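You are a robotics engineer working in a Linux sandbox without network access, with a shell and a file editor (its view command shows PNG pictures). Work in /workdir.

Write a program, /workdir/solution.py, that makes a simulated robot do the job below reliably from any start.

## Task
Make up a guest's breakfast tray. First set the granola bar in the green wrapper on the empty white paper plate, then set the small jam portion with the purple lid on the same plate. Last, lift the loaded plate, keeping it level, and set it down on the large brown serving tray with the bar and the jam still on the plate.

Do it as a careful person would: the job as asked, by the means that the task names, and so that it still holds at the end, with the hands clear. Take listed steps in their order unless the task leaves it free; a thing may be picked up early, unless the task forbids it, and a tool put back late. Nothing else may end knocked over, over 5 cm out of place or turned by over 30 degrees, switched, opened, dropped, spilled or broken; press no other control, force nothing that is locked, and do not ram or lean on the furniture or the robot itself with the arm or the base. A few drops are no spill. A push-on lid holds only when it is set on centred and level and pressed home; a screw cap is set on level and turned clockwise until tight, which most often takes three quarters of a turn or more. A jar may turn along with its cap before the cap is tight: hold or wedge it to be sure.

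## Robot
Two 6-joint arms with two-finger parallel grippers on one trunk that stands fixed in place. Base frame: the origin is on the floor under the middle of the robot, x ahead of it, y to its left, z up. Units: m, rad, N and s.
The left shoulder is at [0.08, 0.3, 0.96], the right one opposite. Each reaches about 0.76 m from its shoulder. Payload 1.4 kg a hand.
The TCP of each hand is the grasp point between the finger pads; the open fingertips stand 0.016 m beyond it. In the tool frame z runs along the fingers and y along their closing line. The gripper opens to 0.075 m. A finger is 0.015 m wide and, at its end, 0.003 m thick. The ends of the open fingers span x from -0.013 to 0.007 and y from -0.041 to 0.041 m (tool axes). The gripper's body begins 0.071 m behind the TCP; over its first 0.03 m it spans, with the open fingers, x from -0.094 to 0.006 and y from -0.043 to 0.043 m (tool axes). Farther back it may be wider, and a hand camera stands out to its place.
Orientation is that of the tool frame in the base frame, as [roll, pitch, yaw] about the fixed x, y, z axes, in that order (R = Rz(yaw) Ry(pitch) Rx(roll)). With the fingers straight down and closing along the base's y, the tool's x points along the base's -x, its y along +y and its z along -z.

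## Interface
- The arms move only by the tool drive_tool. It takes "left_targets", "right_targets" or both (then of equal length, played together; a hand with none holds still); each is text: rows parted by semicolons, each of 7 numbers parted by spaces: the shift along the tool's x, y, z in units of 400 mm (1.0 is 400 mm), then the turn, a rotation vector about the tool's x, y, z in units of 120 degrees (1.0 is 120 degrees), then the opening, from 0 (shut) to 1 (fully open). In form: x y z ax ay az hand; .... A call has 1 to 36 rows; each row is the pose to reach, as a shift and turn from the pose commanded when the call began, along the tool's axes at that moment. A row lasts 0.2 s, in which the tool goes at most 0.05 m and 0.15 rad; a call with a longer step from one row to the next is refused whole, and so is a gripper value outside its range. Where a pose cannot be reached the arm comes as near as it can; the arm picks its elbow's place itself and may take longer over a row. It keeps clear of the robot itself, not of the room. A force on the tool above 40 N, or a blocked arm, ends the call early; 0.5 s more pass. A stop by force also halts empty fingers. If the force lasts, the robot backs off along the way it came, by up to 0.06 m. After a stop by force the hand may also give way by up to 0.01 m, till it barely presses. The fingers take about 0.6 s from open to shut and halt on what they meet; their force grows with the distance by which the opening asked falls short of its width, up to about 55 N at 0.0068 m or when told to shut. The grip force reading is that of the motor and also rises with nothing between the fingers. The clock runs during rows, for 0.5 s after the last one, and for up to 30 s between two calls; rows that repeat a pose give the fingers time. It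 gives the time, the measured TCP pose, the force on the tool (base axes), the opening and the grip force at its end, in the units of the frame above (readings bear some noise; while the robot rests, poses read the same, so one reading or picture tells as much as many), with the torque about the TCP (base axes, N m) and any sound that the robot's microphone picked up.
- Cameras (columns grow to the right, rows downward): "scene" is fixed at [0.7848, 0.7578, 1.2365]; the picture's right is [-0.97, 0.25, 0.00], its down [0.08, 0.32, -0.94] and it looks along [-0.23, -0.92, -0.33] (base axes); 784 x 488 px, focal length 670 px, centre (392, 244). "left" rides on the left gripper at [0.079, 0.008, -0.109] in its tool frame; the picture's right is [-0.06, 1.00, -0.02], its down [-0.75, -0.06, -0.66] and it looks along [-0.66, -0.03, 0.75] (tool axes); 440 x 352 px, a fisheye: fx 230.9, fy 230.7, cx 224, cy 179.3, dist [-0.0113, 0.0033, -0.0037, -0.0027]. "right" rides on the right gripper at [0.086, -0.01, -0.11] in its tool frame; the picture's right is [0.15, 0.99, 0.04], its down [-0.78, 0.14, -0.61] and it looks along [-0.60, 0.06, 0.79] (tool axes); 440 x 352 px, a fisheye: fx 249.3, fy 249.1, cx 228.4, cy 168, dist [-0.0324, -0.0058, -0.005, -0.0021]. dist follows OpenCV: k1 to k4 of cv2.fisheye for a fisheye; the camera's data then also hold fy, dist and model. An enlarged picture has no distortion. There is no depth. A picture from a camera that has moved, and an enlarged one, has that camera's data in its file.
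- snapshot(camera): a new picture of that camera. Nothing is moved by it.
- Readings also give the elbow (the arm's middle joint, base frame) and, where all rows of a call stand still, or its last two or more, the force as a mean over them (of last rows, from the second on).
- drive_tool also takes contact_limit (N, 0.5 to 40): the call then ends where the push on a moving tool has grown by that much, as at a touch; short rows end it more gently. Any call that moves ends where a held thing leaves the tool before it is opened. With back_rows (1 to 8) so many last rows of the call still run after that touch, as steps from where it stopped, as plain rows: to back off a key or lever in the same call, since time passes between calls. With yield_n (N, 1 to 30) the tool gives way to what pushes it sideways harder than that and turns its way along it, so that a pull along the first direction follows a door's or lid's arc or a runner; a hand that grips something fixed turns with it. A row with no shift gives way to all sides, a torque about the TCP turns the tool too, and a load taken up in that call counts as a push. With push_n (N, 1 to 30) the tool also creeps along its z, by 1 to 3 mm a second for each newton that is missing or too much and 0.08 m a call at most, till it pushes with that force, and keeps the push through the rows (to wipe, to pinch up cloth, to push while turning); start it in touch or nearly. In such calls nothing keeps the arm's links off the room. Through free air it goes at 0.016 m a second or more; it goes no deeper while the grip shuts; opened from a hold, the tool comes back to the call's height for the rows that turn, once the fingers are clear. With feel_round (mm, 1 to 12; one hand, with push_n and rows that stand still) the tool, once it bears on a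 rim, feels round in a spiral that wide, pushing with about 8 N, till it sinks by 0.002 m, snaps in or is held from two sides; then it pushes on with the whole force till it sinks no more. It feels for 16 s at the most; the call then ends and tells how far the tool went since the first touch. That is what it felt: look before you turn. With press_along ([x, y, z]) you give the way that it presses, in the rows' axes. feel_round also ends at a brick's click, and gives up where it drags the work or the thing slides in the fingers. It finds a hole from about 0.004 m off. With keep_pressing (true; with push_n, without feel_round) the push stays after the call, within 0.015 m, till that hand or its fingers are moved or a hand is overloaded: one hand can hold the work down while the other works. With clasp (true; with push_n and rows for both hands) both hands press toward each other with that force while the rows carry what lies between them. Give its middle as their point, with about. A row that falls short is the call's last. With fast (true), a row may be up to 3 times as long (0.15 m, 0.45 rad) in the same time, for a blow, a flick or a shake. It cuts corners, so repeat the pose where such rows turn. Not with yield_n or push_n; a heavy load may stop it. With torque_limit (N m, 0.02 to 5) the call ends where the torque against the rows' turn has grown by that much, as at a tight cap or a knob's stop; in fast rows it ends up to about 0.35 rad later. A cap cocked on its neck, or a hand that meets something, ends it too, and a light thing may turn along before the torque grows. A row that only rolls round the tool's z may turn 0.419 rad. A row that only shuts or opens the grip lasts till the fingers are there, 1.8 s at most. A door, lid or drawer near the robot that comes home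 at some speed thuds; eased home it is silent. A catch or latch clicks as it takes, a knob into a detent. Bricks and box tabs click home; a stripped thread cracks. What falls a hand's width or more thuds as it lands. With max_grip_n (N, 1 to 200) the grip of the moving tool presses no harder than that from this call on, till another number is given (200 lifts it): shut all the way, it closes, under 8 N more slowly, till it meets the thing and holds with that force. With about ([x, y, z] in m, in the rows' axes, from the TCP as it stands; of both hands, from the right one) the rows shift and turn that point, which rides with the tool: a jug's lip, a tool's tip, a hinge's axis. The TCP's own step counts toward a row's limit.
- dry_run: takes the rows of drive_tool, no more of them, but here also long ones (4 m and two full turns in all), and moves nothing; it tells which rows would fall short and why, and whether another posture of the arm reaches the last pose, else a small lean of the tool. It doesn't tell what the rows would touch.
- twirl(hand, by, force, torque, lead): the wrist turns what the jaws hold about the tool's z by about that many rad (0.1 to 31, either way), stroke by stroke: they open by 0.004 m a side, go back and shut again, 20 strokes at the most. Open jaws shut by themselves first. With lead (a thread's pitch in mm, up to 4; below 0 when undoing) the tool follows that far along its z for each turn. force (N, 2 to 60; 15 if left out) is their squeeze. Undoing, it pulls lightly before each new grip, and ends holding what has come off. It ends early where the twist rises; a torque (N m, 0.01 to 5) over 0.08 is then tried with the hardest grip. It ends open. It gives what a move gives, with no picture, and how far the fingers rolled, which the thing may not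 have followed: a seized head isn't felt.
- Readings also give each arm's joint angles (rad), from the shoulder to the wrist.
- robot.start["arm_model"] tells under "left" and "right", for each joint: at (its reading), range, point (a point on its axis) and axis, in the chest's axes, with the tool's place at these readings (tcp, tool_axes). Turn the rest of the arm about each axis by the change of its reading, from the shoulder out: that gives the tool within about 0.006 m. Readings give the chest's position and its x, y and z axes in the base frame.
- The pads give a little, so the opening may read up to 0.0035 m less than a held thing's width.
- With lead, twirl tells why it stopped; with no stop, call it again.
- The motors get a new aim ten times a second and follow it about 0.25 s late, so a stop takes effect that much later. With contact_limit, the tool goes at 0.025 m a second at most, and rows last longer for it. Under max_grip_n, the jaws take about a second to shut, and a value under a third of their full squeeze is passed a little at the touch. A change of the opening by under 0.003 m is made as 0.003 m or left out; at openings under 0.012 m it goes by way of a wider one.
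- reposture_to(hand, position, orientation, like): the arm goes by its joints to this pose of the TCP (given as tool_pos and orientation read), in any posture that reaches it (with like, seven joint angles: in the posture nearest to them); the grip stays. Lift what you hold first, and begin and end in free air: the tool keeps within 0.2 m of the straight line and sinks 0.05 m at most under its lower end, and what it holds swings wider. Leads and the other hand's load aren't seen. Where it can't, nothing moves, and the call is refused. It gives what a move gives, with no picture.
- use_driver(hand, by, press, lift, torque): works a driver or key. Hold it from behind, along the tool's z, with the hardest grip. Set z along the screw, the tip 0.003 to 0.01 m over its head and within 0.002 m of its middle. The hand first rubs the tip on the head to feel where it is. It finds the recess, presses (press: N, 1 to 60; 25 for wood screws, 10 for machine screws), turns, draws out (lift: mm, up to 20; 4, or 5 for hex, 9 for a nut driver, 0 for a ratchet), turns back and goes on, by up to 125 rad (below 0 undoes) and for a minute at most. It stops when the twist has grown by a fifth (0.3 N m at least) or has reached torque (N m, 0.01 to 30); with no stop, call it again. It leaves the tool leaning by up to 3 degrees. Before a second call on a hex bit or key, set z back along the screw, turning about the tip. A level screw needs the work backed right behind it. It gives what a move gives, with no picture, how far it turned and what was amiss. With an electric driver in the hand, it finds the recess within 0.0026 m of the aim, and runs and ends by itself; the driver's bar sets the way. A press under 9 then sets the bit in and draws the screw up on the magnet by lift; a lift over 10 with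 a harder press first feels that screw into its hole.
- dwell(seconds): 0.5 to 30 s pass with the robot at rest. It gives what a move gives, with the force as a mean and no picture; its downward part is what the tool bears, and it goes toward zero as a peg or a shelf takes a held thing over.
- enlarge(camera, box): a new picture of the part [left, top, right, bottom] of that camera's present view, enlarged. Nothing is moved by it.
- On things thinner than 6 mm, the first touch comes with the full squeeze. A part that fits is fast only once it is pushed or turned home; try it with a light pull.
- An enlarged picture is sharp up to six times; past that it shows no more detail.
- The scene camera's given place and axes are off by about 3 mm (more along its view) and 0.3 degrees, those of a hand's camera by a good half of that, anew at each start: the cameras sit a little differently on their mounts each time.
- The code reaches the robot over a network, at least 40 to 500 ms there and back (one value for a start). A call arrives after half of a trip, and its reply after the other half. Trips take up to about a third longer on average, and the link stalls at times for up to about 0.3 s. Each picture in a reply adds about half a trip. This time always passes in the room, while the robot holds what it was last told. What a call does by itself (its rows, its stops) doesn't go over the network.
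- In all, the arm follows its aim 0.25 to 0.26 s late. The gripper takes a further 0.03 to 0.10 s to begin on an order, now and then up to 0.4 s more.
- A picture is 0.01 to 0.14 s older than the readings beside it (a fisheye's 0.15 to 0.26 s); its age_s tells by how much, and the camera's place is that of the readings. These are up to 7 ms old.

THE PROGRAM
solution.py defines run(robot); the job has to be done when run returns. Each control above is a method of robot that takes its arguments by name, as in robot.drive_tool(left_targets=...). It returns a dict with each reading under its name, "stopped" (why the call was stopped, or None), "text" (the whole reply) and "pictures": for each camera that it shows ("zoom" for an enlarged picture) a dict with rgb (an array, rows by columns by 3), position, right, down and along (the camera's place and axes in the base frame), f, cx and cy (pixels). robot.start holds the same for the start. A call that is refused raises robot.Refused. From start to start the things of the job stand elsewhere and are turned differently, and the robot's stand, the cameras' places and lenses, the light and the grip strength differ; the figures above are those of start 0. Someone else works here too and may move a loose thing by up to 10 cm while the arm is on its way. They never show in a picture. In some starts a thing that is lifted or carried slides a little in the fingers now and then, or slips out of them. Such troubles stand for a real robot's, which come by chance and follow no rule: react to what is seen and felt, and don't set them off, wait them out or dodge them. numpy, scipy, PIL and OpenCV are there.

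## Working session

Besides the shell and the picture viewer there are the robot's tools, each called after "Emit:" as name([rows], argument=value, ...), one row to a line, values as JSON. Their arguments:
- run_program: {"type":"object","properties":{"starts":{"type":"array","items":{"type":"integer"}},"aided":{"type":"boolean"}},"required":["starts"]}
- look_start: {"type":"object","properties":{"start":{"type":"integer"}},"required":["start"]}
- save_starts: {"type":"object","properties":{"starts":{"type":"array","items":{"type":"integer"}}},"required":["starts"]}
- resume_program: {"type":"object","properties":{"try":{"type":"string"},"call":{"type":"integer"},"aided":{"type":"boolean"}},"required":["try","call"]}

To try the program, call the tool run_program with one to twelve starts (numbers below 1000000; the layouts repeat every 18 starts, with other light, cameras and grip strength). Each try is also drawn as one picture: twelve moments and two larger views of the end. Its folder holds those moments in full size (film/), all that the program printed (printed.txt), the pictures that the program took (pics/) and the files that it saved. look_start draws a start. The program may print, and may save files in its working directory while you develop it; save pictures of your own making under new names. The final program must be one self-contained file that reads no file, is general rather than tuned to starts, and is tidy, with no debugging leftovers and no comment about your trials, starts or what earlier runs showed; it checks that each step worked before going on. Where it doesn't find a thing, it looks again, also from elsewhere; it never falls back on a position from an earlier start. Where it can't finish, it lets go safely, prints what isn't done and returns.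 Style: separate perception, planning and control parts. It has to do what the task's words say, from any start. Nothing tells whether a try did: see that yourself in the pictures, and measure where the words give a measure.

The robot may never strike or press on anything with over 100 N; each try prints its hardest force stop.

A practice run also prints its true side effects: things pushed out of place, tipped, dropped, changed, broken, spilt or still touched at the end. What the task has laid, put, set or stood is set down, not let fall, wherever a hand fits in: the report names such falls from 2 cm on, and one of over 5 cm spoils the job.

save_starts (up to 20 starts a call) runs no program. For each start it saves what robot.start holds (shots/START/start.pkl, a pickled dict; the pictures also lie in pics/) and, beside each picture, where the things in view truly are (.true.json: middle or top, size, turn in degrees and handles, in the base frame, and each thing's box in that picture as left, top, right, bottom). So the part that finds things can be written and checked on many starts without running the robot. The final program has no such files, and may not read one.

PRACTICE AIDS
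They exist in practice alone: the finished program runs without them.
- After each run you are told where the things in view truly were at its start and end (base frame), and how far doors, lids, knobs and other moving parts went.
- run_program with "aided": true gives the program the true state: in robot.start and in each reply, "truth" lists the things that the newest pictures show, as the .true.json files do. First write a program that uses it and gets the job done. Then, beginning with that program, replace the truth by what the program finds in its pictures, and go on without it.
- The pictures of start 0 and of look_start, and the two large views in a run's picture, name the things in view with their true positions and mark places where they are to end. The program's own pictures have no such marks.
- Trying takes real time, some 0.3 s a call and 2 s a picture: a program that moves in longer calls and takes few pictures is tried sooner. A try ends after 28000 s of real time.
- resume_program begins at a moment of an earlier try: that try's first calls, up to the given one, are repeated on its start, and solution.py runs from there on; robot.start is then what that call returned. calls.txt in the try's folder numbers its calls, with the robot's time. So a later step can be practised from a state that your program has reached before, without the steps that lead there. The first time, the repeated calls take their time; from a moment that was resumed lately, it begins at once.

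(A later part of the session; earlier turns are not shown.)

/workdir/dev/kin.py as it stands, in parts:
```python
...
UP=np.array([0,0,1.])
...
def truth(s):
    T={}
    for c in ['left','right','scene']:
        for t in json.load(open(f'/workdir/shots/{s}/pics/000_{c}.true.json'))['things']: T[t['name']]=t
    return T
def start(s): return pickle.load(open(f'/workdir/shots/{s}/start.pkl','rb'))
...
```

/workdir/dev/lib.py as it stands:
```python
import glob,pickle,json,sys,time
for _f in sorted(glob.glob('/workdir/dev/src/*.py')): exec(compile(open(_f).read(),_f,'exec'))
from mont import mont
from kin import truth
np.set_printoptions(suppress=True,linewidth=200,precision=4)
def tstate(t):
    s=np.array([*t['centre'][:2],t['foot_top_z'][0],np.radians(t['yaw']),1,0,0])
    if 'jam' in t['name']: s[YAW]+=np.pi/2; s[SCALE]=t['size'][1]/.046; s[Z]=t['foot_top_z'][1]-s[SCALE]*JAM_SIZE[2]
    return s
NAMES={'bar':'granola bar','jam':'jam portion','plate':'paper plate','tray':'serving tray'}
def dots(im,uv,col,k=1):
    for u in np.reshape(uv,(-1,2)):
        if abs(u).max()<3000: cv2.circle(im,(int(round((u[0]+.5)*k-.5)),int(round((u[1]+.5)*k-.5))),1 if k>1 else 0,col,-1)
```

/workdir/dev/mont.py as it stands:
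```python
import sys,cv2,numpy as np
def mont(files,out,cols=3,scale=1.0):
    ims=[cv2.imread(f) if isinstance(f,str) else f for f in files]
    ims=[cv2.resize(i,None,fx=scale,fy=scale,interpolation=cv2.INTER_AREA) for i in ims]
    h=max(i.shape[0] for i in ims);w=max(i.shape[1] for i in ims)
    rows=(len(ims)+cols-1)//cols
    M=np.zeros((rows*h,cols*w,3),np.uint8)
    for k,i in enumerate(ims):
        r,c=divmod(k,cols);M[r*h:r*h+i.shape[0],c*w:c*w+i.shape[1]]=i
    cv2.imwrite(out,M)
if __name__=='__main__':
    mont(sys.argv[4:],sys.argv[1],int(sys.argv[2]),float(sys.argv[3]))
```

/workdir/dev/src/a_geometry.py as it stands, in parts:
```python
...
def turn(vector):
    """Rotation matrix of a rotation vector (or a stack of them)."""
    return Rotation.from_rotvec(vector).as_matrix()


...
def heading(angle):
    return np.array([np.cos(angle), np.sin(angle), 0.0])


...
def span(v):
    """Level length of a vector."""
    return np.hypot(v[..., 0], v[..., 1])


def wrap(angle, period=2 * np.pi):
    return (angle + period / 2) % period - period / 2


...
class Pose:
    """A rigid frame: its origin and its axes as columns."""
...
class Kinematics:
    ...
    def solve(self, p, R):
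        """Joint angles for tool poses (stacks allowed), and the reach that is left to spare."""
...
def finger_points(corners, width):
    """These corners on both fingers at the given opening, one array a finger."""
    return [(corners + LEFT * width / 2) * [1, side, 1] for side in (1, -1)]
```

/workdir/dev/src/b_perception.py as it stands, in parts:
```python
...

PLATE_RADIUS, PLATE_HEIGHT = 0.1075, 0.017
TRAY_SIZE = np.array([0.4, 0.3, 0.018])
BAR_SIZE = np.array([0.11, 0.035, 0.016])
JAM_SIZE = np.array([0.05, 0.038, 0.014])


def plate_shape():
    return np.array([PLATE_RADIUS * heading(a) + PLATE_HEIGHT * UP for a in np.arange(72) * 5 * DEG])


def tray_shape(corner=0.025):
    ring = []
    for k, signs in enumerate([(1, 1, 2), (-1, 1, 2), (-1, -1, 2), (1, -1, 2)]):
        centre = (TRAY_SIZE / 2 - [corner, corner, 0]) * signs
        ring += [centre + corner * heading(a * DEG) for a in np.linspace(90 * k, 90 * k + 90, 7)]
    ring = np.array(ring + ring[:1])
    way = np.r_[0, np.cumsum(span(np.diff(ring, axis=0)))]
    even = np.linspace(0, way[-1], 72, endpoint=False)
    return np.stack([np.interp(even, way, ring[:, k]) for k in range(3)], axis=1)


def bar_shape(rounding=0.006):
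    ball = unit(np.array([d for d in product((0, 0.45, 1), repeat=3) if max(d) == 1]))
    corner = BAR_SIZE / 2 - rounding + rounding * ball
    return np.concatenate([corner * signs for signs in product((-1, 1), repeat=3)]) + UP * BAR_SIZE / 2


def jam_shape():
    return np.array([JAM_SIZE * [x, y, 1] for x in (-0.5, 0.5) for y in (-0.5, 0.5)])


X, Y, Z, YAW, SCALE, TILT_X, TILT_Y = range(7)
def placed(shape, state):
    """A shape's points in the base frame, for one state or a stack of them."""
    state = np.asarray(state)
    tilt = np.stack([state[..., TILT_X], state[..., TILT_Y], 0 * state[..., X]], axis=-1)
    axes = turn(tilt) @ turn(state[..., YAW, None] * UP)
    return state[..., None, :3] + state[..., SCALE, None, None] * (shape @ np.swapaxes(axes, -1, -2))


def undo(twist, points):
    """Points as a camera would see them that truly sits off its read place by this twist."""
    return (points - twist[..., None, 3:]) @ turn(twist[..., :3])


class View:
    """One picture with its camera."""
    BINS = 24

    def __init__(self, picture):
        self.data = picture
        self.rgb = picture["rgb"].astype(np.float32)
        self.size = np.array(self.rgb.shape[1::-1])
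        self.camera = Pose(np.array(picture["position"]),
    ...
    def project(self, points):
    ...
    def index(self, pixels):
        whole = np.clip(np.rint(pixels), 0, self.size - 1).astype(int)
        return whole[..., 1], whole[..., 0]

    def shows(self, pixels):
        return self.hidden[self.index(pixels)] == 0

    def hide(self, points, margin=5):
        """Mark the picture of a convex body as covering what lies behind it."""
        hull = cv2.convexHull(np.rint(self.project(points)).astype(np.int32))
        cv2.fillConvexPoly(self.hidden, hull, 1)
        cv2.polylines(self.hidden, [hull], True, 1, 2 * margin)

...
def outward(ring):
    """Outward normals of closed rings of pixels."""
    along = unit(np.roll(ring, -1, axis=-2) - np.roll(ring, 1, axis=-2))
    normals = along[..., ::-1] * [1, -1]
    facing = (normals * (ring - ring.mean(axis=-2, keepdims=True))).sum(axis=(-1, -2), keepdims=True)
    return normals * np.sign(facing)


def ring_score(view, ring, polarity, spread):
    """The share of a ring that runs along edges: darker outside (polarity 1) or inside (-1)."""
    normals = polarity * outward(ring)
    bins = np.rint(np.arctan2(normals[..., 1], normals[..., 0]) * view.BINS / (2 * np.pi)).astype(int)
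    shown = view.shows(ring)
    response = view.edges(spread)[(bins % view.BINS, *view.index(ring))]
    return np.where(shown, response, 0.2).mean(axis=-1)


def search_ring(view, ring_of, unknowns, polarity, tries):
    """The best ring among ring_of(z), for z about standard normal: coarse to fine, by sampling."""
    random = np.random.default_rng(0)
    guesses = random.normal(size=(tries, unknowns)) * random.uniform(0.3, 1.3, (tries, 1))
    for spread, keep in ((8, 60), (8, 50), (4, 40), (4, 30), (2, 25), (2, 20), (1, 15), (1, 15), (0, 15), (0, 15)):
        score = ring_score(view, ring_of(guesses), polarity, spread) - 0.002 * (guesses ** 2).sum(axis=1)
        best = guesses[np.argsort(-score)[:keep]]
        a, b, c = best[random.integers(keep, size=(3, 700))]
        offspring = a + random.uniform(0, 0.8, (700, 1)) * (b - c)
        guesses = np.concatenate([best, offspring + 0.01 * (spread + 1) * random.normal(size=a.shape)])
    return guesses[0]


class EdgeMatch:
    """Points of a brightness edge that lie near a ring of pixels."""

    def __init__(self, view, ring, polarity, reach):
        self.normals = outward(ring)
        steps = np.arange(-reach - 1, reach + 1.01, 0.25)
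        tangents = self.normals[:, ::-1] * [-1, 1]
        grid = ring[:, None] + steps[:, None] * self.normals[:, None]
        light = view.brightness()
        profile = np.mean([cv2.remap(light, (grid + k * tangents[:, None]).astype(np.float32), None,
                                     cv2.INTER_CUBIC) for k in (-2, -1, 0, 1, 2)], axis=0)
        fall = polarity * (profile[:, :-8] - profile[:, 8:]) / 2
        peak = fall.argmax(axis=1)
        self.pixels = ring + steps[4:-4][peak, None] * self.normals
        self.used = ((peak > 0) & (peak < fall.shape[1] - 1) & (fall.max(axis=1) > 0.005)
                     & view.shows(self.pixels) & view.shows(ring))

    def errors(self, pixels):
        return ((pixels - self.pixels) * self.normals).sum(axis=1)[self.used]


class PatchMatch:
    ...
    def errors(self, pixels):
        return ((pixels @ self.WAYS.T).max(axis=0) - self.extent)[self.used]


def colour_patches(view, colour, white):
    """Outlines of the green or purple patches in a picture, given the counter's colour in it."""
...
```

Emit:
run_program(starts=[0], aided=true)

```text
start 0: the program ran to its end; ended at 36 s after 38 calls; force stops 0; side effects: none; picture: runs/007_start0/film.png
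truly, at the start (base frame, m): granola bar middle [0.638, 0.21, 0.872], turned -77.0 degrees; paper plate middle [0.537, 0.028, 0.873], turned -17.0 degrees; jam portion middle [0.503, 0.225, 0.871], turned -74.0 degrees; serving tray middle [0.705, -0.324, 0.873], turned -102.0 degrees; plastic cup middle [0.748, 0.445, 0.911], turned 29.0 degrees; upper cutlery drawer middle [0.679, -0.481, 0.654], slid to 0.0 (shut 0.0, open 0.42); crockery cupboard door middle [0.487, 0.238, 0.48], turned to 0.0 degrees (shut 0.0, open 100.0)
truly, at the end (base frame, m): granola bar middle [0.638, 0.21, 0.872], turned -77.0 degrees; paper plate middle [0.537, 0.028, 0.873], turned -17.0 degrees; jam portion middle [0.503, 0.225, 0.871], turned -74.0 degrees; serving tray middle [0.705, -0.324, 0.873], turned -102.0 degrees; plastic cup middle [0.748, 0.445, 0.911], turned 29.0 degrees; orange half middle [0.995, 0.24, 0.886], turned -110.0 degrees; orange half middle [1.02, 0.325, 0.886], turned -104.0 degrees; upper cutlery drawer middle [0.679, -0.481, 0.654], slid to 0.0 (shut 0.0, open 0.42); plastic spoon middle [0.964, 0.06, 0.867], turned 75.0 degrees; citrus tray middle [1.049, 0.27, 0.877], turned -106.0 degrees
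truly, parts that move: upper cutlery drawer slides from 0 (shut) to 420 (open) mm: 0 at the start, 0 to 0 on the way, 0 at the end; crockery cupboard door turns from 0 (shut) to 100 (open) degrees: 0 at the start, 0 to 0 on the way, 0 at the end
```

```bash
cd /workdir; cat runs/007_start0/notes.txt | tr -s ' ' | sed 's/ w 0.07[0-9]* [0-9.]*//; s/ l t [0-9.]*//; s/ r \[[^]]*\]//'
```

```text
zero p [0.3995 0.2982 0.8863] e [ 0.1 -0.2 0. ] dq [ 0. 0.1 -0.1 0.1 -0. 0.1] F [-0.8 -0.3 -0.2]
move p [0.3996 0.298 0.9853] e [ 0.1 -0.2 -4.7] dq [-0. 0.4 0.5 -0.3 -0. 0.1] F [-7.3 -0.4 -4.1]
post p [0.6278 0.3282 0.9444] e [-2.2 -1.8 0.4] dq [ 0.2 -0.4 0.3 0.3 0.3 0.2] F [-12.1 -0.9 -3.2]
zero p [0.6279 0.3292 0.9449] e [-2.1 -0.8 0.9] dq [ 0.1 -0.4 0.3 0.3 0.2 0.2] F [-5.4 -0.1 -2.3]
wait p [0.6279 0.3292 0.9449] e [-2.1 -0.8 0.9] dq [ 0.1 -0.4 0.3 0.3 0.2 0.2] F [-6.5 -0.6 -2.4]
down p [0.632 0.3294 0.9125] e [ 2. -0.6 8.5] dq [ 0.1 -0.3 -1.1 1. 0.2 0.2] F [ 0.8 -0.7 3. ]
wait p [0.6319 0.3294 0.9126] e [ 1.9 -0.6 8.6] dq [ 0.1 -0.3 -1.1 1. 0.2 0.2] F [0.7 0.3 2.6]
fix p [0.6304 0.3303 0.9027] e [ 2.3 -0.3 7.3] dq [ 0.1 -0.2 -1.1 0.9 0.2 0.2] F [ 0.6 -0.1 1.3]
 err [ 0.4 0.3 -1.3] [-0.06 0.14 0.06 -0.11 -0.06 -0.05]
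fix p [0.6291 0.3302 0.9004] e [ 1.4 -0.1 3.7] dq [ 0. -0. -0.7 0.6 0.1 0.2] F [1.7 0.2 0.5]
 err [-0.9 0.2 -3.6] [-0.06 0.14 0.46 -0.22 -0.06 -0.05]
fix p [0.6291 0.3297 0.9006] e [ 0.5 -0.4 0.3] dq [ 0. 0.2 -0.4 0.4 -0.1 0.2] F [-1. -0.2 0.8]
 err [-0.9 -0.3 -3.4] [ 0.06 0.14 0.46 -0.22 -0.01 0.06]
fix p [0.6346 0.3277 0.9118] e [1.1 1.3 5.1] dq [-0.2 -0.5 -0.1 -0.1 -0.4 -0.2] F [7.3 1.1 0.6]
 err [0.6 1.7 4.8] [-0.25 -0.69 0.34 -0.45 -0.32 -0.31]
fix p [0.632 0.3267 0.9069] e [-0.9 2. 5. ] dq [-0.2 -0.9 0.5 -0.1 -0.3 -0.4] F [-9.5 -0.1 -1.7]
 err [-2. 0.7 -0.1] [-0.03 -0.46 0.74 -0.11 0.08 -0.14]
fix p [0.6339 0.326 0.9059] e [-1. 2. 3.9] dq [-0.2 -0.8 0.6 -0.3 -0.3 -0.3] F [-10.7 0.2 -2.2]
 err [-0.1 0. -1.1] [ 0.03 0.05 -0.06 -0.05 0.08 -0.02]
fix p [0.6348 0.3255 0.9085] e [-0.2 1.5 5.4] dq [-0.2 -0.8 0.3 -0. -0.2 -0.3] F [-10. -0.8 -1.8]
 err [ 0.8 -0.5 1.5] [ 0.03 0.05 -0.47 0.35 0.08 0.09]
step p [0.6349 0.3254 0.908 ] e [-0.1 1.4 7.9] dq [-0.2 -0.8 -0.3 0.6 -0.2 -0.3] F [-2.2 0. 1.7]
step p [0.6354 0.3247 0.9063] e [0.4 0.7 9.2] dq [-0.1 -0.8 -0.4 0.6 -0.1 -0.3] F [-0.1 0.7 2.3]
step p [0.6355 0.3242 0.9013] e [0.5 0.2 7.2] dq [-0.1 -0.4 -0.8 0.9 -0.1 -0.3] F [0.6 0.2 1.2]
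step p [0.6361 0.3245 0.8996] e [1.1 0.5 8.5] dq [-0.1 -0.4 -1. 1. -0.1 -0.3] F [0. 0.6 1.7]
step p [0.6359 0.3245 0.8968] e [0.9 0.5 8.7] dq [-0.1 -0.6 -0.9 1. -0.2 -0.3] F [-0.4 0.2 1.1]
step p [0.6363 0.3244 0.8929] e [1.3 0.4 7.8] dq [-0.1 -0.4 -1. 1. -0.2 -0.3] F [ 3.2 -0.2 2.1]
step p [0.6359 0.3244 0.8912] e [0.9 0.4 9.1] dq [-0.1 -0.4 -1.1 1.3 -0.1 -0.3] F [-7. -0.1 2.7]
step p [0.6369 0.3244 0.8911] e [ 1.9 0.4 12. ] dq [-0.1 -0.6 -1.5 1.6 -0.1 -0.3] F [-1.5 0.6 3. ]
step p [0.6371 0.3245 0.8911] e [ 2.1 0.5 15. ] dq [-0.1 -0.8 -1.9 2. -0.1 -0.3] F [1.9 0.1 4.5]
step p [0.6371 0.3246 0.8908] e [ 2.1 0.6 17.7] dq [-0.1 -1.1 -2. 2.3 -0.1 -0.3] F [3.3 1. 7.3]
step p [0.6374 0.3249 0.8907] e [ 2.4 0.9 20.6] dq [-0.1 -1.2 -2.3 2.7 -0.1 -0.3] F [2.1 1.2 7.8]
step p [0.6375 0.3248 0.8905] e [ 2.5 0.8 23.4] dq [-0.1 -1.4 -2.5 3. -0.1 -0.3] F [3.3 0.8 8.8]
step p [0.6372 0.3247 0.8904] e [ 2.2 0.7 26.3] dq [-0.1 -2.1 -1.7 2.4 -0.1 -0.3] F [0.7 0.4 8.3]
up p [0.637 0.3249 0.8906] e [ 2. 0.9 23.5] dq [-0.1 -2. -1.3 1.9 -0.1 -0.3] F [-2.9 0.5 7.5]
up p [0.6368 0.3244 0.8907] e [ 1.8 0.4 20.6] dq [-0.1 -1.9 -1. 1.4 -0.1 -0.3] F [-8.8 -0.9 3.5]
up p [0.6367 0.3243 0.8909] e [ 1.7 0.3 17.8] dq [ 0. -1.7 -0.6 0.9 -0.1 -0.3] F [-9.3 0.1 2. ]
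up p [0.6366 0.3243 0.8912] e [ 1.6 0.3 15.1] dq [ 0. -1.6 -0.2 0.4 -0.1 -0.3] F [-10.3 -0.3 0.2]
up p [0.6361 0.3244 0.8915] e [ 1.1 0.4 12.4] dq [-0.1 -1.2 -0.2 0.4 -0.1 -0.3] F [-9.1 -0.2 -0.7]
up p [0.636 0.3243 0.8914] e [1. 0.3 9.3] dq [-0.1 -0.8 -0.3 0.5 -0.1 -0.3] F [-13.5 -0.1 0. ]
up p [0.6364 0.3245 0.8938] e [1.4 0.5 8.7] dq [-0.1 -0.7 -0.6 0.6 -0.1 -0.3] F [-7.8 -0.9 0.2]
back p [0.6325 0.3255 0.9038] e [-1.5 -0.5 -3.2] dq [ 0. 0.2 -0.1 0.4 -0.1 -0.1] F [-4.5 0.1 -2.2]
feel p [0.6335 0.326 0.9036] e [-0.5 0. 36.6] dq [ 0. -1.6 -5.8 7.8 -0.1 -0.1] F [4.2 0.2 0.6] stopped: stopped in row 3 (left hand): the force on the tool changed by as much as was asked; the commanded pose now lies on the row's line, as far along as the tool got stopped in row 3 (left hand): the force on the tool changed by as much as was asked; the commanded pose now lies on the row's line, as far along as the tool got
angles: [0.005, 0.466, 0.0, 1.63, 1.045, 1.576, -0.003]
right_elbow: [0.1991, -0.299, 1.1959]
left joints allow a turn about the tool's z of: [1.92, -2.094]
chest position: [-0.0, 0.0001, 0.9602]
chest axes: [[1.0, 0.0, 0.0], [0.0, 1.0, 0.0], [0.0, 0.0, 1.0]]
stopped in row 3 (left hand): the force on the tool changed by as much as was asked; the commanded pose now lies on the row's line, as far along as the tool got
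zero p [0.6334 0.3255 0.9032] e [-0.6 -0.5 36.2] dq [ 0. -1.6 -5.8 7.8 0.1 -0.1] F [-5. -0.1 -1.5]
back p [0.6351 0.3272 0.97 ] e [ 1.1 1.2 43. ] dq [-0.1 -0.1 -9.3 8.4 -0.1 -0.1] F [ 6.6 -0.5 2.8]
```

```bash
cd /workdir/dev; python3 - <<'E'
import re
s=open('src/b_perception.py').read()
s=s.replace("BAR_SIZE = np.array([0.11, 0.035, 0.016])","BAR_SIZE = np.array([0.109, 0.034, 0.0155])").replace("JAM_SIZE = np.array([0.05, 0.038, 0.014])","JAM_SIZE = np.array([0.0505, 0.037, 0.014])").replace("rounding=0.006","rounding=0.007")
s=s.replace('''def plate_shape():
    return np.array([PLATE_RADIUS * heading(a) + PLATE_HEIGHT * UP for a in np.arange(72) * 5 * DEG])''','''RING = 60


def plate_shape():
    """The plate's rim."""
    return np.array([PLATE_RADIUS * heading(k * 2 * np.pi / RING) + PLATE_HEIGHT * UP for k in range(RING)])''').replace("\n\n\nRING","\nRING")
s=s.replace('''def tray_shape(corner=0.025):
''','''def tray_shape(corner=0.025):
    """The tray's rim, then its foot."""
''').replace("way[-1], 72, endpoint","way[-1], RING, endpoint").replace('''    return np.stack([np.interp(even, way, ring[:, k]) for k in range(3)], axis=1)''','''    rim = np.stack([np.interp(even, way, ring[:, k]) for k in range(3)], axis=1)
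    return np.concatenate([rim, rim * [*(1 - 2 * TRAY_WALL / TRAY_SIZE[:2]), 0]])''')
s=s.replace("TRAY_SIZE = np.array([0.4, 0.3, 0.018])","TRAY_SIZE, TRAY_WALL = np.array([0.4, 0.3, 0.018]), 0.014")
s=s.replace("PLATE_RADIUS, PLATE_HEIGHT = 0.1075, 0.017","PLATE_RADIUS, PLATE_WELL, PLATE_HEIGHT = 0.1075, 0.068, 0.017\nDISH_FLOOR = 0.003")
s=s[:s.index('def undo(')]+s[s.index('class View:'):]
s=s.replace('''def ring_score(''','''def silhouette(pixels):
    """The outer edge of one ring of pixels, or of two rings that lie one over the other."""
    upper, lower = pixels[..., :RING, :], pixels[..., RING:, :]
    if not lower.size:
        return upper
    return np.where(((lower - upper) * outward(upper)).sum(axis=-1, keepdims=True) > 0, lower, upper)


def ring_score(''').replace("return np.where(shown, response, 0.2).mean(axis=-1)","return np.where(shown, response, UNSEEN).mean(axis=-1)").replace("RING = 60\n","RING = 60\nUNSEEN = 0.2\n")
s=s.replace("offspring + 0.01 * (spread + 1) * random.normal(size=a.shape)])","offspring + jitter * random.normal(size=a.shape)])").replace("        guesses = np.concatenate([best, off","        jitter = (spread + 1) * 10 ** random.uniform(-3, -1.5, (700, 1))\n        guesses = np.concatenate([best, off")
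s=s.replace("return ((pixels - self.pixels) * self.normals)","return ((silhouette(pixels) - self.pixels) * self.normals)")
s=s.replace('''near a ring of pixels."""
''','''near a ring of pixels."""
    NOISE = 1.5
''').replace('''    WAYS = ''','''    NOISE = 3.0
    WAYS = ''')
open('src/b_perception.py','w').write(s)
E
cat > src/c_world.py <<'E'
@dataclass(eq=False)
class Thing:
    """A thing of the job. Dishes are told by their edge's polarity, food by its colour."""
    name: str
    shape: np.ndarray
    size: np.ndarray
    polarity: int = 0
    colour: str = ""
    scale_doubt: float = 0.005
    state: np.ndarray = None

    @property
    def place(self):
        """The middle of its foot."""
        return self.state[:3]

    @property
    def pose(self):
        return Pose(self.place, turn([*self.state[TILT_X:], 0]) @ turn(self.state[YAW] * UP))


class Eye:
    """A camera, with an estimate of how it is tilted (about x and y) and raised against its readings."""

    def __init__(self, name, doubt):
        self.name, self.error, self.doubt = name, np.zeros(3), np.diag(np.square(doubt))

    def truly(self, pose):
        return Pose(pose.p + self.error[2] * UP, turn(self.error * [1, 1, 0]) @ pose.R)

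    def as_read(self, pose):
        return Pose(pose.p - self.error[2] * UP, turn(self.error * [-1, -1, 0]) @ pose.R)

    def age(self, joint_travel):
        """The error drifts as the arm changes its posture."""
        self.doubt = self.doubt + np.diag(np.square([0.9 * DEG, 0.9 * DEG, 0.005])) * min(0.1 + joint_travel, 2)


@dataclass
class Sighting:
    """A thing in one picture: its expected state, the doubt about that, and what the picture says."""
    thing: Thing
    expected: np.ndarray
    doubt: np.ndarray
    state: np.ndarray
    match: object = None


class Reader:
    """Finds things in one view, together with the error of the camera that took it."""

    def __init__(self, view, eye, pivot):
        self.view, self.eye, self.pivot = view, eye, pivot
        self.root = np.linalg.cholesky(eye.doubt)
        self.error, self.found = eye.error, []

    def pixels(self, points, error):
        raised = error[..., None, 2:] * UP
        return self.view.project((points - self.pivot - raised) @ turn(error * [1, 1, 0]) + self.pivot)

    def outline(self, sighting, error):
        return self.pixels(placed(sighting.thing.shape, sighting.state), error)

    def on_level(self, pixels, height):
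        """Where the rays through these pixels meet a level plane."""
        tilt = turn(self.error * [1, 1, 0])
        origin = self.pivot + tilt @ (self.view.camera.p - self.pivot) + self.error[2] * UP
        rays = self.view.rays(pixels) @ tilt.T
        return origin + rays * (height - origin[2]) / np.minimum(rays[..., 2:], -1e-3)

    def adjust(self, sightings, error):
        """Fit the sightings' states and the camera's error. Gives that error, its doubt and the misfit."""
        free = [s.doubt > 0 for s in sightings]

        def residuals(z):
            error, parts = self.eye.error + self.root @ z[:3], [z]
            for s, mask, part in zip(sightings, free, np.split(z[3:], np.cumsum(np.sum(free, axis=1)))):
                s.state = s.expected.copy()
                s.state[mask] += s.doubt[mask] * part
                off = s.match.errors(self.outline(s, error))
                parts.append(off / s.match.NOISE / (1 + (2 * off / s.match.NOISE) ** 2) ** 0.25)
            return np.concatenate(parts)

        guess = [np.linalg.solve(self.root, error - self.eye.error)]
        guess += [(s.state - s.expected)[mask] / s.doubt[mask] for s, mask in zip(sightings, free)]
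        fit = least_squares(residuals, np.concatenate(guess), method="lm", xtol=1e-5, ftol=1e-5)
        residuals(fit.x)
        doubt = self.root @ np.linalg.inv(fit.jac.T @ fit.jac)[:3, :3] @ self.root.T
        return self.eye.error + self.root @ fit.x[:3], doubt, fit.cost

    def find_dish(self, thing, expected, doubt, tries):
        """Look for a dish's edge around its expected state."""
        view, spread = self.view, np.diag(doubt)[doubt > 0]

        def unpack(z):
            return expected + z[..., 3:] @ spread, self.eye.error + z[..., :3] @ self.root.T

        def ring_of(z):
            state, error = unpack(z)
            return silhouette(self.pixels(placed(thing.shape, state), error))

        state, error = unpack(search_ring(view, ring_of, 3 + len(spread), thing.polarity, tries))
        sighting = Sighting(thing, expected, doubt, state)
        for reach in (3, 2):
            sighting.match = EdgeMatch(view, silhouette(self.outline(sighting, error)), thing.polarity, reach)
            error, _, _ = self.adjust([sighting], error)
        ring = silhouette(self.outline(sighting, error))
        shown = view.shows(ring).mean()
        traced = ring_score(view, ring, thing.polarity, 0) - UNSEEN * (1 - shown)
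        trace(thing.name, "shown", shown, "traced", traced)  #DBG
        if traced < max(0.3, 0.45 * shown):
            return False
        self.found.append(sighting)
        self.error = error
        return True

    def find_food(self, thing, patches, resting):
        """Look for a colour patch of the thing's size and shape; resting(place) is how it would lie there."""
        options = []
        for patch in patches:
            top = resting(thing, self.pivot)[0][Z] + 0.8 * thing.size[2]
            place = self.on_level(patch.middle, top)
            if patch.used.mean() < 0.6 or not in_work_area(place):
                continue
            expected, doubt = resting(thing, place)
            footprint = self.on_level(patch.outline, top)[:, :2].astype(np.float32)
            _, (one, other), angle = cv2.minAreaRect(footprint)
            if not 0.5 < max(one, other) / thing.size[0] < 4:
                continue
            for yaw in (angle, angle + 90):
                state = expected + np.eye(7)[YAW] * yaw * DEG
                sighting = Sighting(thing, state, doubt, state, patch)
                error, _, misfit = self.adjust([sighting], self.error)
                off = np.abs(patch.errors(self.outline(sighting, error))).mean()
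                trace(thing.name, place, "misfit", misfit, "off", off, np.ptp(patch.outline, axis=0))  #DBG
                if misfit < 15 and off < 0.5 + 0.02 * np.ptp(patch.outline, axis=0).max():
                    options.append((misfit, sighting))
        if options:
            self.found.append(min(options, key=lambda option: option[0])[1])
        return bool(options)

    def commit(self):
        """Fit all that was found at once, and keep the result. Gives the things seen."""
        if self.found:
            self.eye.error, self.eye.doubt, _ = self.adjust(self.found, self.error)
        for s in self.found:
            s.thing.state = s.state
            if any(other.thing.polarity for other in self.found):
                s.thing.scale_doubt = min(s.thing.scale_doubt, 0.025)
        return {s.thing for s in self.found}


WORK_MIDDLE, WORK_HALF = np.array([0.62, 0.0]), np.array([0.28, 0.68])


def in_work_area(place):
    return bool((np.abs(place[:2] - WORK_MIDDLE) < WORK_HALF).all())


class World:
    """What is known of the counter and the four things on it."""

    def __init__(self, shoulder_height):
        self.plate = Thing("plate", plate_shape(), np.array([2 * PLATE_RADIUS] * 2 + [PLATE_HEIGHT]), polarity=1)
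        self.tray = Thing("tray", tray_shape(), TRAY_SIZE, polarity=-1, scale_doubt=0.01)
        self.bar = Thing("granola bar", bar_shape(), BAR_SIZE, colour="green", scale_doubt=0.02)
        self.jam = Thing("jam portion", jam_shape(), JAM_SIZE, colour="purple", scale_doubt=0.06)
        self.counter = shoulder_height - 0.1

    def ground(self, points, dishes=None):
        """The height of what lies under these points: counter, tray or plate."""
        height = np.full(points.shape[:-1], self.counter)
        for dish in (self.tray, self.plate) if dishes is None else dishes:
            if dish.state is None:
                continue
            inset = self.inset(dish, points)
            wall = PLATE_RADIUS - PLATE_WELL if dish is self.plate else TRAY_WALL
            top = dish.place[2] + np.interp(inset, [0, wall], [dish.size[2], DISH_FLOOR])
            height = np.where(inset >= 0, np.maximum(top, height), height)
        return height

    def inset(self, thing, points):
        """How far inside a thing's edge these points lie, seen from above."""
        local = (points - thing.place) @ turn(thing.state[YAW] * UP)
        if thing is self.plate:
            return PLATE_RADIUS - span(local)
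        beyond = np.abs(local[..., :2]) - thing.state[SCALE] * thing.size[:2] / 2
        return -span(np.maximum(beyond, 0)) - np.minimum(beyond.max(axis=-1), 0)

    def resting(self, food, place):
        """The state of a piece of food that lies at this place, and the doubt about it."""
        height = float(self.ground(place))
        scale = 1.0 if food.state is None or food is self.bar else food.state[SCALE]
        on_dish = height > self.counter
        lift, tilt = (0.003, 3 * DEG) if on_dish else (0.001, 0)
        return (np.array([*place[:2], height, 0, scale, 0, 0]),
                np.array([0.1, 0.1, lift, 1, food.scale_doubt, tilt, tilt]))

    def search_plan(self, dish, loose, thorough):
        """Where to look for a dish, nearest first: expected state, doubt and number of samples."""
        lift, tilt = (0.008, 4 * DEG) if loose else (0, 0)
        turns = dish is self.tray
        flat = np.array([*WORK_MIDDLE, self.counter, 0, 1, 0, 0])
        if dish.state is not None:
            last = dish.state.copy() if loose else np.array([*dish.place[:2], self.counter, dish.state[YAW], 1, 0, 0])
            last[SCALE] = 1
            yield last, np.array([0.015, 0.015, lift, 0.05 * turns, dish.scale_doubt, tilt, tilt]), 3000
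            if thorough:
                yield last, np.array([0.07, 0.07, lift, 0.3 * turns, dish.scale_doubt, tilt, tilt]), 15000
        if thorough:
            yield flat, np.array([*0.6 * WORK_HALF, lift, 1.5 * turns, dish.scale_doubt, tilt, tilt]), 40000

    def read(self, view, eye, pivot, wanted, ignored=(), loose_plate=False):
        """Update the things that this view shows; those wanted are sought everywhere. Gives those seen."""
        reader = Reader(view, eye, pivot)
        for dish in [self.plate] + [self.tray] * (self.tray in wanted):
            plan = self.search_plan(dish, loose_plate and dish is self.plate, dish in wanted)
            if any(reader.find_dish(dish, *step) for step in plan):
                dish.state = reader.found[-1].state
        patch = WORK_MIDDLE + WORK_HALF * np.array(list(product(np.linspace(-0.4, 1, 20), np.linspace(-1, 1, 60))))
        pixels = reader.pixels(np.c_[patch, np.full(len(patch), self.counter)], reader.error)
        white = counter_colour(view, pixels)
        for food in (self.bar, self.jam):
            if food not in ignored:
                reader.find_food(food, colour_patches(view, food.colour, white), self.resting)
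        seen = reader.commit()
        record(self, reader, wanted, ignored, loose_plate)  #DBG
        return seen


def counter_colour(view, pixels):
    """The colour of the white counter, from pixels of which a good part show it."""
    pixels = pixels[view.shows(pixels)]
    colours = view.rgb[view.index(pixels)] if len(pixels) > 20 else view.rgb.reshape(-1, 3)
    light = colours.min(axis=1)
    return np.median(colours[light >= np.median(light)], axis=0) + 1


E
cat > src/y_debug.py <<'E'
import pickle, copy
DEBUG = {"n": 0, "save": True, "ims": [], "lines": []}


def trace(*a):
    line = " ".join(f"{x:.4g}" if isinstance(x, (float, np.floating)) else
                    np.array2string(x, precision=4, suppress_small=True, max_line_width=300) if isinstance(x, np.ndarray) else str(x) for x in a)
    DEBUG["lines"].append(line)
    if DEBUG["save"]:
        with open("notes.txt", "a") as f:
            print(line, file=f)


def record(world, reader, wanted, ignored, loose):
    im = reader.view.data["rgb"][..., ::-1].copy()
    edge = cv2.morphologyEx(reader.view.hidden, cv2.MORPH_GRADIENT, np.ones((2, 2), np.uint8)) > 0
    im[edge] = (255, 160, 0)
    for s in reader.found:
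        px = reader.outline(s, reader.eye.error)
        if s.thing.polarity:
            for u in silhouette(px):
                cv2.circle(im, tuple(int(round(x)) for x in np.clip(u, -999, 2999)), 1, (0, 0, 255), -1)
        else:
            cv2.polylines(im, [cv2.convexHull(np.rint(px).astype(np.int32))], True, (0, 255, 255), 1)
    DEBUG["n"] += 1
    cv2.putText(im, f"{DEBUG['n']} {reader.eye.name}", (4, im.shape[0] - 6), 0, .6, (0, 255, 0), 2)
    trace("LOOK", DEBUG["n"], reader.eye.name, "err", reader.eye.error * [1 / DEG, 1 / DEG, 1e3], "+-", np.sqrt(np.diag(reader.eye.doubt)) * [1 / DEG, 1 / DEG, 1e3],
          *[x for s in reader.found for x in ("|", s.thing.name, (s.state * [1, 1, 1, 1 / DEG, 1, 1 / DEG, 1 / DEG]).round(3))])
    DEBUG["ims"].append(im)
    if DEBUG["save"]:
        cv2.imwrite(f"look{DEBUG['n']:02d}.jpg", im)
        pickle.dump(dict(pic=reader.view.data, hidden=reader.view.hidden, pivot=reader.pivot), open(f"look{DEBUG['n']:02d}.pkl", "wb"))
E
cat > t3.py <<'E'
from lib import *
DEBUG['save']=False
def first(st):
    w=World(.96);eye=Eye('scene',[.3*DEG,.3*DEG,.04]);seen=w.read(View(st['pictures']['scene']),eye,np.array([*WORK_MIDDLE,w.counter]),[w.plate,w.tray])
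    return w,eye,seen
if __name__=='__main__':
  for s in map(int,sys.argv[1:]):
    st=pickle.load(open(f'../shots/{s}/start.pkl','rb'));t0=time.time();DEBUG['lines'].clear()
    w,eye,seen=first(st);T={k:tstate(truth(s)[n]) for k,n in NAMES.items()}
    print(s,'%.1fs h %.0f'%(time.time()-t0,1e3*(w.counter-eye.error[2]-T['plate'][2])),*[f"{k} "+(str((1e3*(getattr(w,k).state-T[k])[:2]).round().astype(int))+(' %d'%(wrap(getattr(w,k).state[3]-T[k][3],np.pi)/DEG) if k!='plate' else '') if getattr(w,k) in seen else 'NONE') for k in T],[l.split()[-1] for l in DEBUG['lines'] if 'traced' in l])
E
(python3 t3.py $(seq 0 17) > o1.txt & python3 t3.py $(seq 18 35) > o2.txt; wait; cat o1.txt o2.txt | tr -s ' ')
```

```text
0 3.2s h -1 bar [-1 0] 0 jam [0 1] 0 plate [-1 0] tray [ 0 -3] 0 ['0.6651', '0.9336']
1 2.6s h 15 bar [ 5 -21] -2 jam [ 5 -23] 18 plate [ 6 -22] tray [ 11 -26] 0 ['0.8077', '0.7439']
2 3.0s h 10 bar [-3 -2] 0 jam [-2 -4] 11 plate [ 0 -5] tray [ 5 -7] 0 ['0.8412', '0.6383']
3 2.7s h 1 bar [-2 -4] -4 jam [-2 -4] -7 plate [-2 -4] tray [ 1 -8] 0 ['0.546', '0.6749']
4 2.7s h 6 bar [ -4 -13] -1 jam [ -2 -17] 2 plate [ 1 -15] tray [ 7 -18] 0 ['0.8555', '0.7038']
5 2.6s h -11 bar [-4 -5] 0 jam [-3 -7] 0 plate [-2 -3] tray [11 -7] -1 ['0.7799', '0.8573']
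6 2.6s h 7 bar [-3 -8] -3 jam [ -3 -11] 27 plate [-3 -5] tray [-1 -5] 0 ['0.8457', '0.8924']
7 2.8s h 1 bar [4 2] 0 jam [5 1] 2 plate [5 4] tray [8 8] 0 ['0.7715', '0.8274']
8 2.4s h -4 bar [-1 0] 0 jam [ 0 -1] 0 plate [1 3] tray [ 9 24] 0 ['0.8364', '0.7765']
9 2.8s h -10 bar [-1 1] 0 jam [-1 -3] 3 plate [ 0 -2] tray [ 305 1963] 69 ['0.7588', '0.5056']
10 2.7s h 7 bar [ 11 -18] 1 jam [ 12 -21] -15 plate [ 14 -18] tray [ 20 -24] 0 ['0.8066', '0.6828']
11 3.1s h 3 bar [-16 -6] 3 jam [-12 -9] 0 plate [-12 -3] tray [-7 -4] 0 ['0.7897', '0.8582']
12 2.8s h -16 bar [-14 26] 0 jam [-13 22] -1 plate [-11 24] tray [-270 1578] 84 ['0.6428', '0.4544']
13 2.6s h 9 bar [9 0] 1 jam [11 0] 0 plate [13 2] tray [20 16] 0 ['0.9027', '0.8015']
14 2.6s h -18 bar [-22 82] -1 jam [-23 74] -15 plate [-13 54] tray [-371 1699] -72 ['0.6222', '0.4917']
15 2.7s h -4 bar [ 2 10] 3 jam [4 5] 9 plate [3 2] tray [4 4] 0 ['0.631', '0.8559']
16 2.5s h -2 bar [ 1 20] 0 jam [ 2 17] -5 plate [ 2 12] tray [2 9] 0 ['0.5835', '0.9001']
17 2.6s h -10 bar [ 1 -18] 0 jam [ 1 -17] 0 plate [ 2 -19] tray [ -2 -26] 0 ['0.7074', '0.8859']
18 3.3s h -9 bar [-11 -11] 0 jam [-11 -8] 0 plate [-14 -14] tray [-21 -24] 0 ['0.6737', '0.5965']
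19 2.6s h 3 bar [ 6 -15] 0 jam [ 4 -13] 0 plate [ 3 -8] tray [-516 1463] -77 ['0.8979', '0.4719']
20 2.7s h 10 bar [-7 10] -1 jam [-5 4] 15 plate [-4 0] tray [-2 -1] 0 ['0.7523', '0.8876']
21 2.6s h 7 bar [ 2 -2] -4 jam [ 1 -2] -12 plate [ 5 -8] tray [ 13 -13] 0 ['0.6783', '0.76']
22 2.5s h 18 bar [ -1 -18] -3 jam [ -2 -22] 12 plate [ -1 -17] tray [ 2 -22] 0 ['0.6585', '0.8492']
23 2.7s h -6 bar [ 0 -8] 7 jam [ 1 -2] -15 plate [ 0 -1] tray [ 4 -2] 0 ['0.5269', '0.8671']
24 2.6s h 3 bar [-5 0] -1 jam [-17 -3] -84 plate [-6 1] tray [ 10 -13] -1 ['0.6478', '0.7107']
25 2.6s h 5 bar [-5 -7] -1 jam [-5 -4] -4 plate [-5 -4] tray [-9 -8] 0 ['0.7537', '0.8018']
26 2.5s h 11 bar [ -2 -20] 2 jam [ -2 -25] 1 plate [ -2 -18] tray [ -9 -21] 0 ['0.8612', '0.8885']
27 2.6s h -0 bar [-2 1] 0 jam [-2 -5] 12 plate [-2 0] tray [ 0 -2] 0 ['0.8274', '0.857']
28 2.6s h 16 bar [ -1 -20] 0 jam [ -1 -20] 5 plate [ -2 -15] tray [ 1 -18] 0 ['0.6185', '0.8377']
29 3.3s h 6 bar [ 0 -2] 1 jam [ 2 -6] 3 plate [ 2 -6] tray [ 2 -6] 0 ['0.8592', '0.7282']
30 2.8s h -91 bar [-27 347] -16 jam [-27 324] 87 plate [-18 299] tray [-30 291] 88 ['0.7579', '0.5904']
31 2.6s h 12 bar [ 2 -23] -1 jam [ 5 -25] 16 plate [ 4 -21] tray [ 7 -26] 0 ['0.8358', '0.7063']
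32 2.7s h 7 bar [ 0 -6] -1 jam [ 0 -10] -17 plate [-1 -5] tray [ 0 -12] 0 ['0.8263', '0.7856']
33 2.5s h 4 bar [6 4] 0 jam NONE plate [7 6] tray [13 19] 0 ['0.8807', '0.8388']
34 2.6s h -2 bar [-13 21] 0 jam [-9 14] 4 plate [-7 8] tray [ 27 2028] 87 ['0.8736', '0.6156']
35 2.5s h 4 bar [ 24 -64] -3 jam [ 28 -67] 1 plate [ 1 -16] tray [-385 1286] -84 ['0.8543', '0.6489']
```

```bash
cd /workdir/dev; python3 - <<'E'
s=open('src/b_perception.py').read()
a=s.index('def search_ring');b=s.index('class EdgeMatch')
s=s[:a]+'''def best_guess(score, unknowns, tries):
    """The z, taken as about standard normal, with the best score(z, spread): coarse to fine, by sampling."""
    random = np.random.default_rng(0)
    guesses = random.normal(size=(tries, unknowns)) * random.uniform(0.4, 1.3, (tries, 1))
    for spread, keep in ((8, 100), (8, 60), (4, 40), (4, 30), (2, 25), (2, 20), (1, 15), (1, 15), (0, 15), (0, 15)):
        best = guesses[np.argsort(0.002 * (guesses ** 2).sum(axis=1) - score(guesses, spread))[:keep]]
        a, b, c = best[random.integers(keep, size=(3, 700))]
        jitter = (spread + 1) * 10 ** random.uniform(-3, -1.5, (700, 1)) * random.normal(size=a.shape)
        guesses = np.concatenate([best, a + np.maximum(random.uniform(-0.3, 0.8, (700, 1)), 0) * (b - c) + jitter])
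    return guesses[0]


'''+s[b:]
open('src/b_perception.py','w').write(s)
s=open('src/c_world.py').read()
s=s.replace('''    def __init__(self, view, eye, pivot):
        self.view, self.eye, self.pivot = view, eye, pivot
        self.root = np.linalg.cholesky(eye.doubt)
        self.error, self.found = eye.error, []
''','''    def __init__(self, view, eye, pivot, counter):
        self.view, self.eye, self.pivot = view, eye, pivot
        self.root = np.linalg.cholesky(eye.doubt)
        self.error, self.doubt, self.found = eye.error, eye.doubt, []
        self.white = self.counter_colour(counter)

    def counter_colour(self, height):
        """The colour that the white counter has in this picture."""
        grid = WORK_MIDDLE + WORK_HALF * np.array(list(product(np.linspace(-0.4, 1, 20), np.linspace(-1, 1, 60))))
        pixels = self.pixels(np.c_[grid, np.full(len(grid), height)], self.error)
        pixels = pixels[self.view.shows(pixels)]
        colours = self.view.rgb[self.view.index(pixels)] if len(pixels) > 20 else self.view.rgb.reshape(-1, 3)
        light = colours.min(axis=1)
        return np.median(colours[light >= np.median(light)], axis=0) + 1
''')
s=s.replace('''            return expected + z[..., 3:] @ spread, self.eye.error + z[..., :3] @ self.root.T

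        def ring_of(z):
            state, error = unpack(z)
            return silhouette(self.pixels(placed(thing.shape, state), error))

        state, error = unpack(search_ring(view, ring_of, 3 + len(spread), thing.polarity, tries))
''','''            return expected + z[..., 3:] @ spread, self.error + z[..., :3] @ np.linalg.cholesky(self.doubt).T

        def score(z, blur):
            state, error = unpack(z)
            ring = silhouette(self.pixels(placed(thing.shape, state), error))
            inner = 0.85 * ring + 0.15 * ring.mean(axis=1, keepdims=True)
            wrong = (wrong_shade[view.index(inner)] * view.shows(inner)).mean(axis=1)
            return ring_score(view, ring, thing.polarity, blur) * (1 - 0.6 * wrong) * in_work_area(state)

        wrong_shade = np.clip(0.5 - 2 * thing.polarity * ((view.rgb / self.white).min(axis=2) - 0.65), 0, 1)
        state, error = unpack(best_guess(score, 3 + len(spread), tries))
''')
s=s.replace('''            error, _, _ = self.adjust([sighting], error)
        ring''','''            error, _, alone = self.adjust([sighting], error)
        ring''')
s=s.replace('''        if traced < max(0.3, 0.45 * shown):
            return False
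        self.found.append(sighting)
        self.error = error
        return True
''','''        return traced > max(0.3, 0.45 * shown) and self.accept(sighting, alone)
''')
s=s.replace('''        if options:
            self.found.append(min(options, key=lambda option: option[0])[1])
        return bool(options)

    def commit(self):
        """Fit all that was found at once, and keep the result. Gives the things seen."""
''','''        return any(self.accept(sighting, misfit) for misfit, sighting in sorted(options, key=lambda o: o[0]))

    def accept(self, sighting, misfit_alone):
        """Add a sighting, if it agrees with the others on where the counter is."""
        error, doubt, misfit = self.adjust([*self.found, sighting], self.error)
        trace(sighting.thing.name, "accept?", misfit - self.misfit - misfit_alone, "alone", misfit_alone)  #DBG
        if misfit > self.misfit + misfit_alone + 15:
            return False
        self.found.append(sighting)
        self.error, self.doubt, self.misfit = error, doubt, misfit
        return True

    def commit(self):
        """Fit all that was found at once, and keep the result. Gives the things seen."""
''').replace("self.error, self.doubt, self.found = eye.error, eye.doubt, []","self.error, self.doubt, self.misfit, self.found = eye.error, eye.doubt, 0.0, []")
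s=s.replace("return bool((np.abs(place[:2] - WORK_MIDDLE) < WORK_HALF).all())","return (np.abs(place[..., :2] - WORK_MIDDLE) < WORK_HALF).all(axis=-1)")
a=s.index("        patch = WORK_MIDDLE +");b=s.index("        for food in (self.bar, self.jam):")
s=s[:a]+s[b:]
s=s.replace("food.colour, white)","food.colour, reader.white)").replace("Reader(view, eye, pivot)","Reader(view, eye, pivot, self.counter)")
s=s[:s.index("def counter_colour(view")]
open('src/c_world.py','w').write(s)
E
cat > t4.py <<'E'
from lib import *
DEBUG['save']=False
O=pickle.load(open('t1.pkl','rb'))
for s in map(int,sys.argv[1:]):
    L=pickle.load(open(f'../runs/006_start{s}/log.pkl','rb'));st=pickle.load(open(f'../runs/006_start{s}/start.pkl','rb'))
    T={k:tstate(truth(s)[n]) for k,n in NAMES.items()}
    w=World(.96);w.counter=T['plate'][2];w.plate.state=T['plate']+np.r_[.015,-.02,0,0,0,0,0]
    E={h:Eye(h,[3*DEG,3*DEG,.015]) for h in('left','right')};lq={};row=[]
    for p,o in zip([p for p in L[:-2] if p['cam']!='scene'],[o for o in O if o['s']==s]):
        v=View(p);tool=Pose(p['tp'],p['tR']);e=E[p['side']]
        for b in [*finger_points(FINGER,p['w']),PALM]: v.hide(tool(b))
        e.age(abs(p['q']-lq.get(p['side'],p['q'])).max());lq[p['side']]=p['q']
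        want={'jam':[w.jam],'bar':[w.bar]}.get(p['tag'],[w.plate]) if p is not L[1] else [w.tray]
        seen=w.read(v,e,tool.p,want)
        d=(e.error-[*o['tw'][:2],o['dp'][2]])*[1/DEG,1/DEG,1e3]
        row.append(''.join(sorted(t.name[0] for t in seen))+('' if want[0] in seen else '!!')+(':%.1f,%.0f'%(np.hypot(*d[:2]),d[2]) if o['score']>.5 else ':(%.0f)'%d[2]))
    print(s,*row,'jam scale %.3f'%(w.jam.state[4]/T['jam'][4]),'tray',(w.tray.state-T['tray'])[[0,1,4]].round(3),round(wrap(w.tray.state[3]-T['tray'][3],np.pi)/DEG))
    print('   max accept',max(float(l.split('accept?')[1].split()[0]) for l in DEBUG['lines'] if 'accept?' in l),'alone',sorted(round(float(l.split()[-1])) for l in DEBUG['lines'] if 'accept?' in l and l[0] in 'gj')[-4:]);DEBUG['lines'].clear()
E
(python3 t3.py 5 9 12 14 19 30 34 35 > o1.txt; python3 t4.py 1 2 4 >> o1.txt) & python3 t4.py 11 13 14 24 33 > o2.txt; wait; cat o1.txt o2.txt | tr -s ' '
```

```text
5 3.2s h -12 bar [-5 -5] 0 jam [-4 -8] 0 plate [-3 -5] tray [ -1 -13] 0 ['0.7893', '0.6968']
9 2.9s h -10 bar [-1 -1] 0 jam [ 0 -5] 3 plate [ 0 -1] tray [ 0 -3] 0 ['0.7609', '0.6753']
12 3.4s h -8 bar [-11 9] 3 jam [-8 3] -2 plate [-6 4] tray [-3 0] 0 ['0.6447', '0.5927']
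14 3.1s h -5 bar [-12 45] -2 jam [-12 39] -19 plate [-4 28] tray [-7 18] 0 ['0.6194', '0.5845']
19 3.3s h 5 bar [ 5 -14] 0 jam [ 4 -13] 0 plate [ 5 -10] tray [ 8 -11] 0 ['0.8949', '0.6185']
30 2.9s h 9 bar [10 -9] 2 jam [ 11 -11] -4 plate [ 9 -5] tray [ 9 -7] 0 ['0.7576', '0.6949']
34 3.0s h 3 bar [-4 -2] 0 jam [-4 -1] 4 plate [-3 -1] tray [ 1 -4] 0 ['0.8689', '0.5816']
35 2.7s h 0 bar [-8 -4] 0 jam [ -4 -12] 1 plate [-5 -6] tray [ 1 -5] 0 ['0.8549', '0.5556']
1 gjp:0.8,0 jpt:0.7,6 jp:0.0,-0 p:0.2,0 gjp:0.3,-1 gjp:(-4) gj:(-2) gj:(11) p:0.3,3 p:0.0,0 p:0.1,0 jp:0.1,0 jp:0.3,0 jam scale 0.947 tray [-0.006 0.001 -0.002] 1
 max accept 1.608 alone [1, 1, 1, 5]
2 gjp:0.8,-4 gjpt:0.6,0 jp:0.1,-0 jp:0.2,0 gjp:0.5,-1 jp:0.4,-1 gjp:0.6,-4 gjp:0.4,-2 jp:0.4,1 p:0.0,0 p:0.0,-0 jp:0.2,0 jp:0.1,0 jam scale 0.987 tray [ 0. -0.012 -0. ] -2
 max accept 0.4909 alone [0, 1, 1, 1]
4 jp:0.3,-1 gjpt:0.6,-1 jp:0.0,-0 jp:0.1,0 gjp:0.5,-1 gjp:0.3,-0 gjp:(-2) gj:(-2) p:0.8,-2 jp:0.3,-1 jp:0.1,-0 jp:0.3,1 jp:0.2,-0 jam scale 0.956 tray [ 0.015 0.019 -0.001] 5
 max accept 0.5884 alone [1, 1, 1, 1]
11 jp:0.5,2 gjpt:0.6,-0 jp:0.0,0 p:0.1,-0 gjp:0.6,3 gjp:0.5,2 gjp:0.7,1 gj:(-1) p:0.4,-2 jp:0.1,-1 jp:0.0,-0 p:0.1,1 p:0.6,4 jam scale 0.982 tray [ 0.004 -0.003 -0.006] 0
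 max accept 0.5958 alone [0, 1, 1, 1]
13 jp:0.6,-2 pt:0.5,4 gjp:0.2,-0 p:0.0,0 jp:0.4,0 p!!:0.7,2 gp:(2) g:(-3) p:1.0,6 p:0.2,2 p:0.2,1 gp:0.3,1 gp:0.1,0 jam scale 1.006 tray [-0.007 0.002 -0.001] 0
 max accept 0.5117 alone [1, 1, 1, 1]
14 jp:0.2,-1 gjpt:1.7,4 p:0.1,-0 p:0.1,0 gjp:0.3,1 gjp:0.3,1 gjp:0.4,0 gjp:(1) p:0.0,0 p:0.1,0 p:0.1,0 p:0.1,-0 p:0.3,2 jam scale 0.992 tray [ 0.011 0.005 -0.004] 2
 max accept 1.316 alone [0, 0, 1, 1]
24 gjp:1.2,-3 jpt:0.6,2 jp:1.4,4 jp:(1) j:(-2) j:(2) gp:(-4) gp:(-3) p:0.7,4 jp:0.4,1 jp:0.7,-2 jp:0.4,1 jp:0.4,2 jam scale 0.989 tray [ 0.004 0.003 -0.003] 1
 max accept 0.2589 alone [0, 0, 1, 2]
33 gjp:0.4,1 gjpt:0.7,-2 gjp:0.3,1 jp:0.2,0 jp:0.4,-1 jp:0.5,-1 gjp:0.2,-1 gjp:0.1,-1 jp:1.0,4 jp:0.1,0 p:0.0,0 jp:0.2,0 jp:0.3,1 jam scale 0.970 tray [-0.013 -0.02 -0.001] -4
 max accept 0.2864 alone [1, 1, 1, 1]
```

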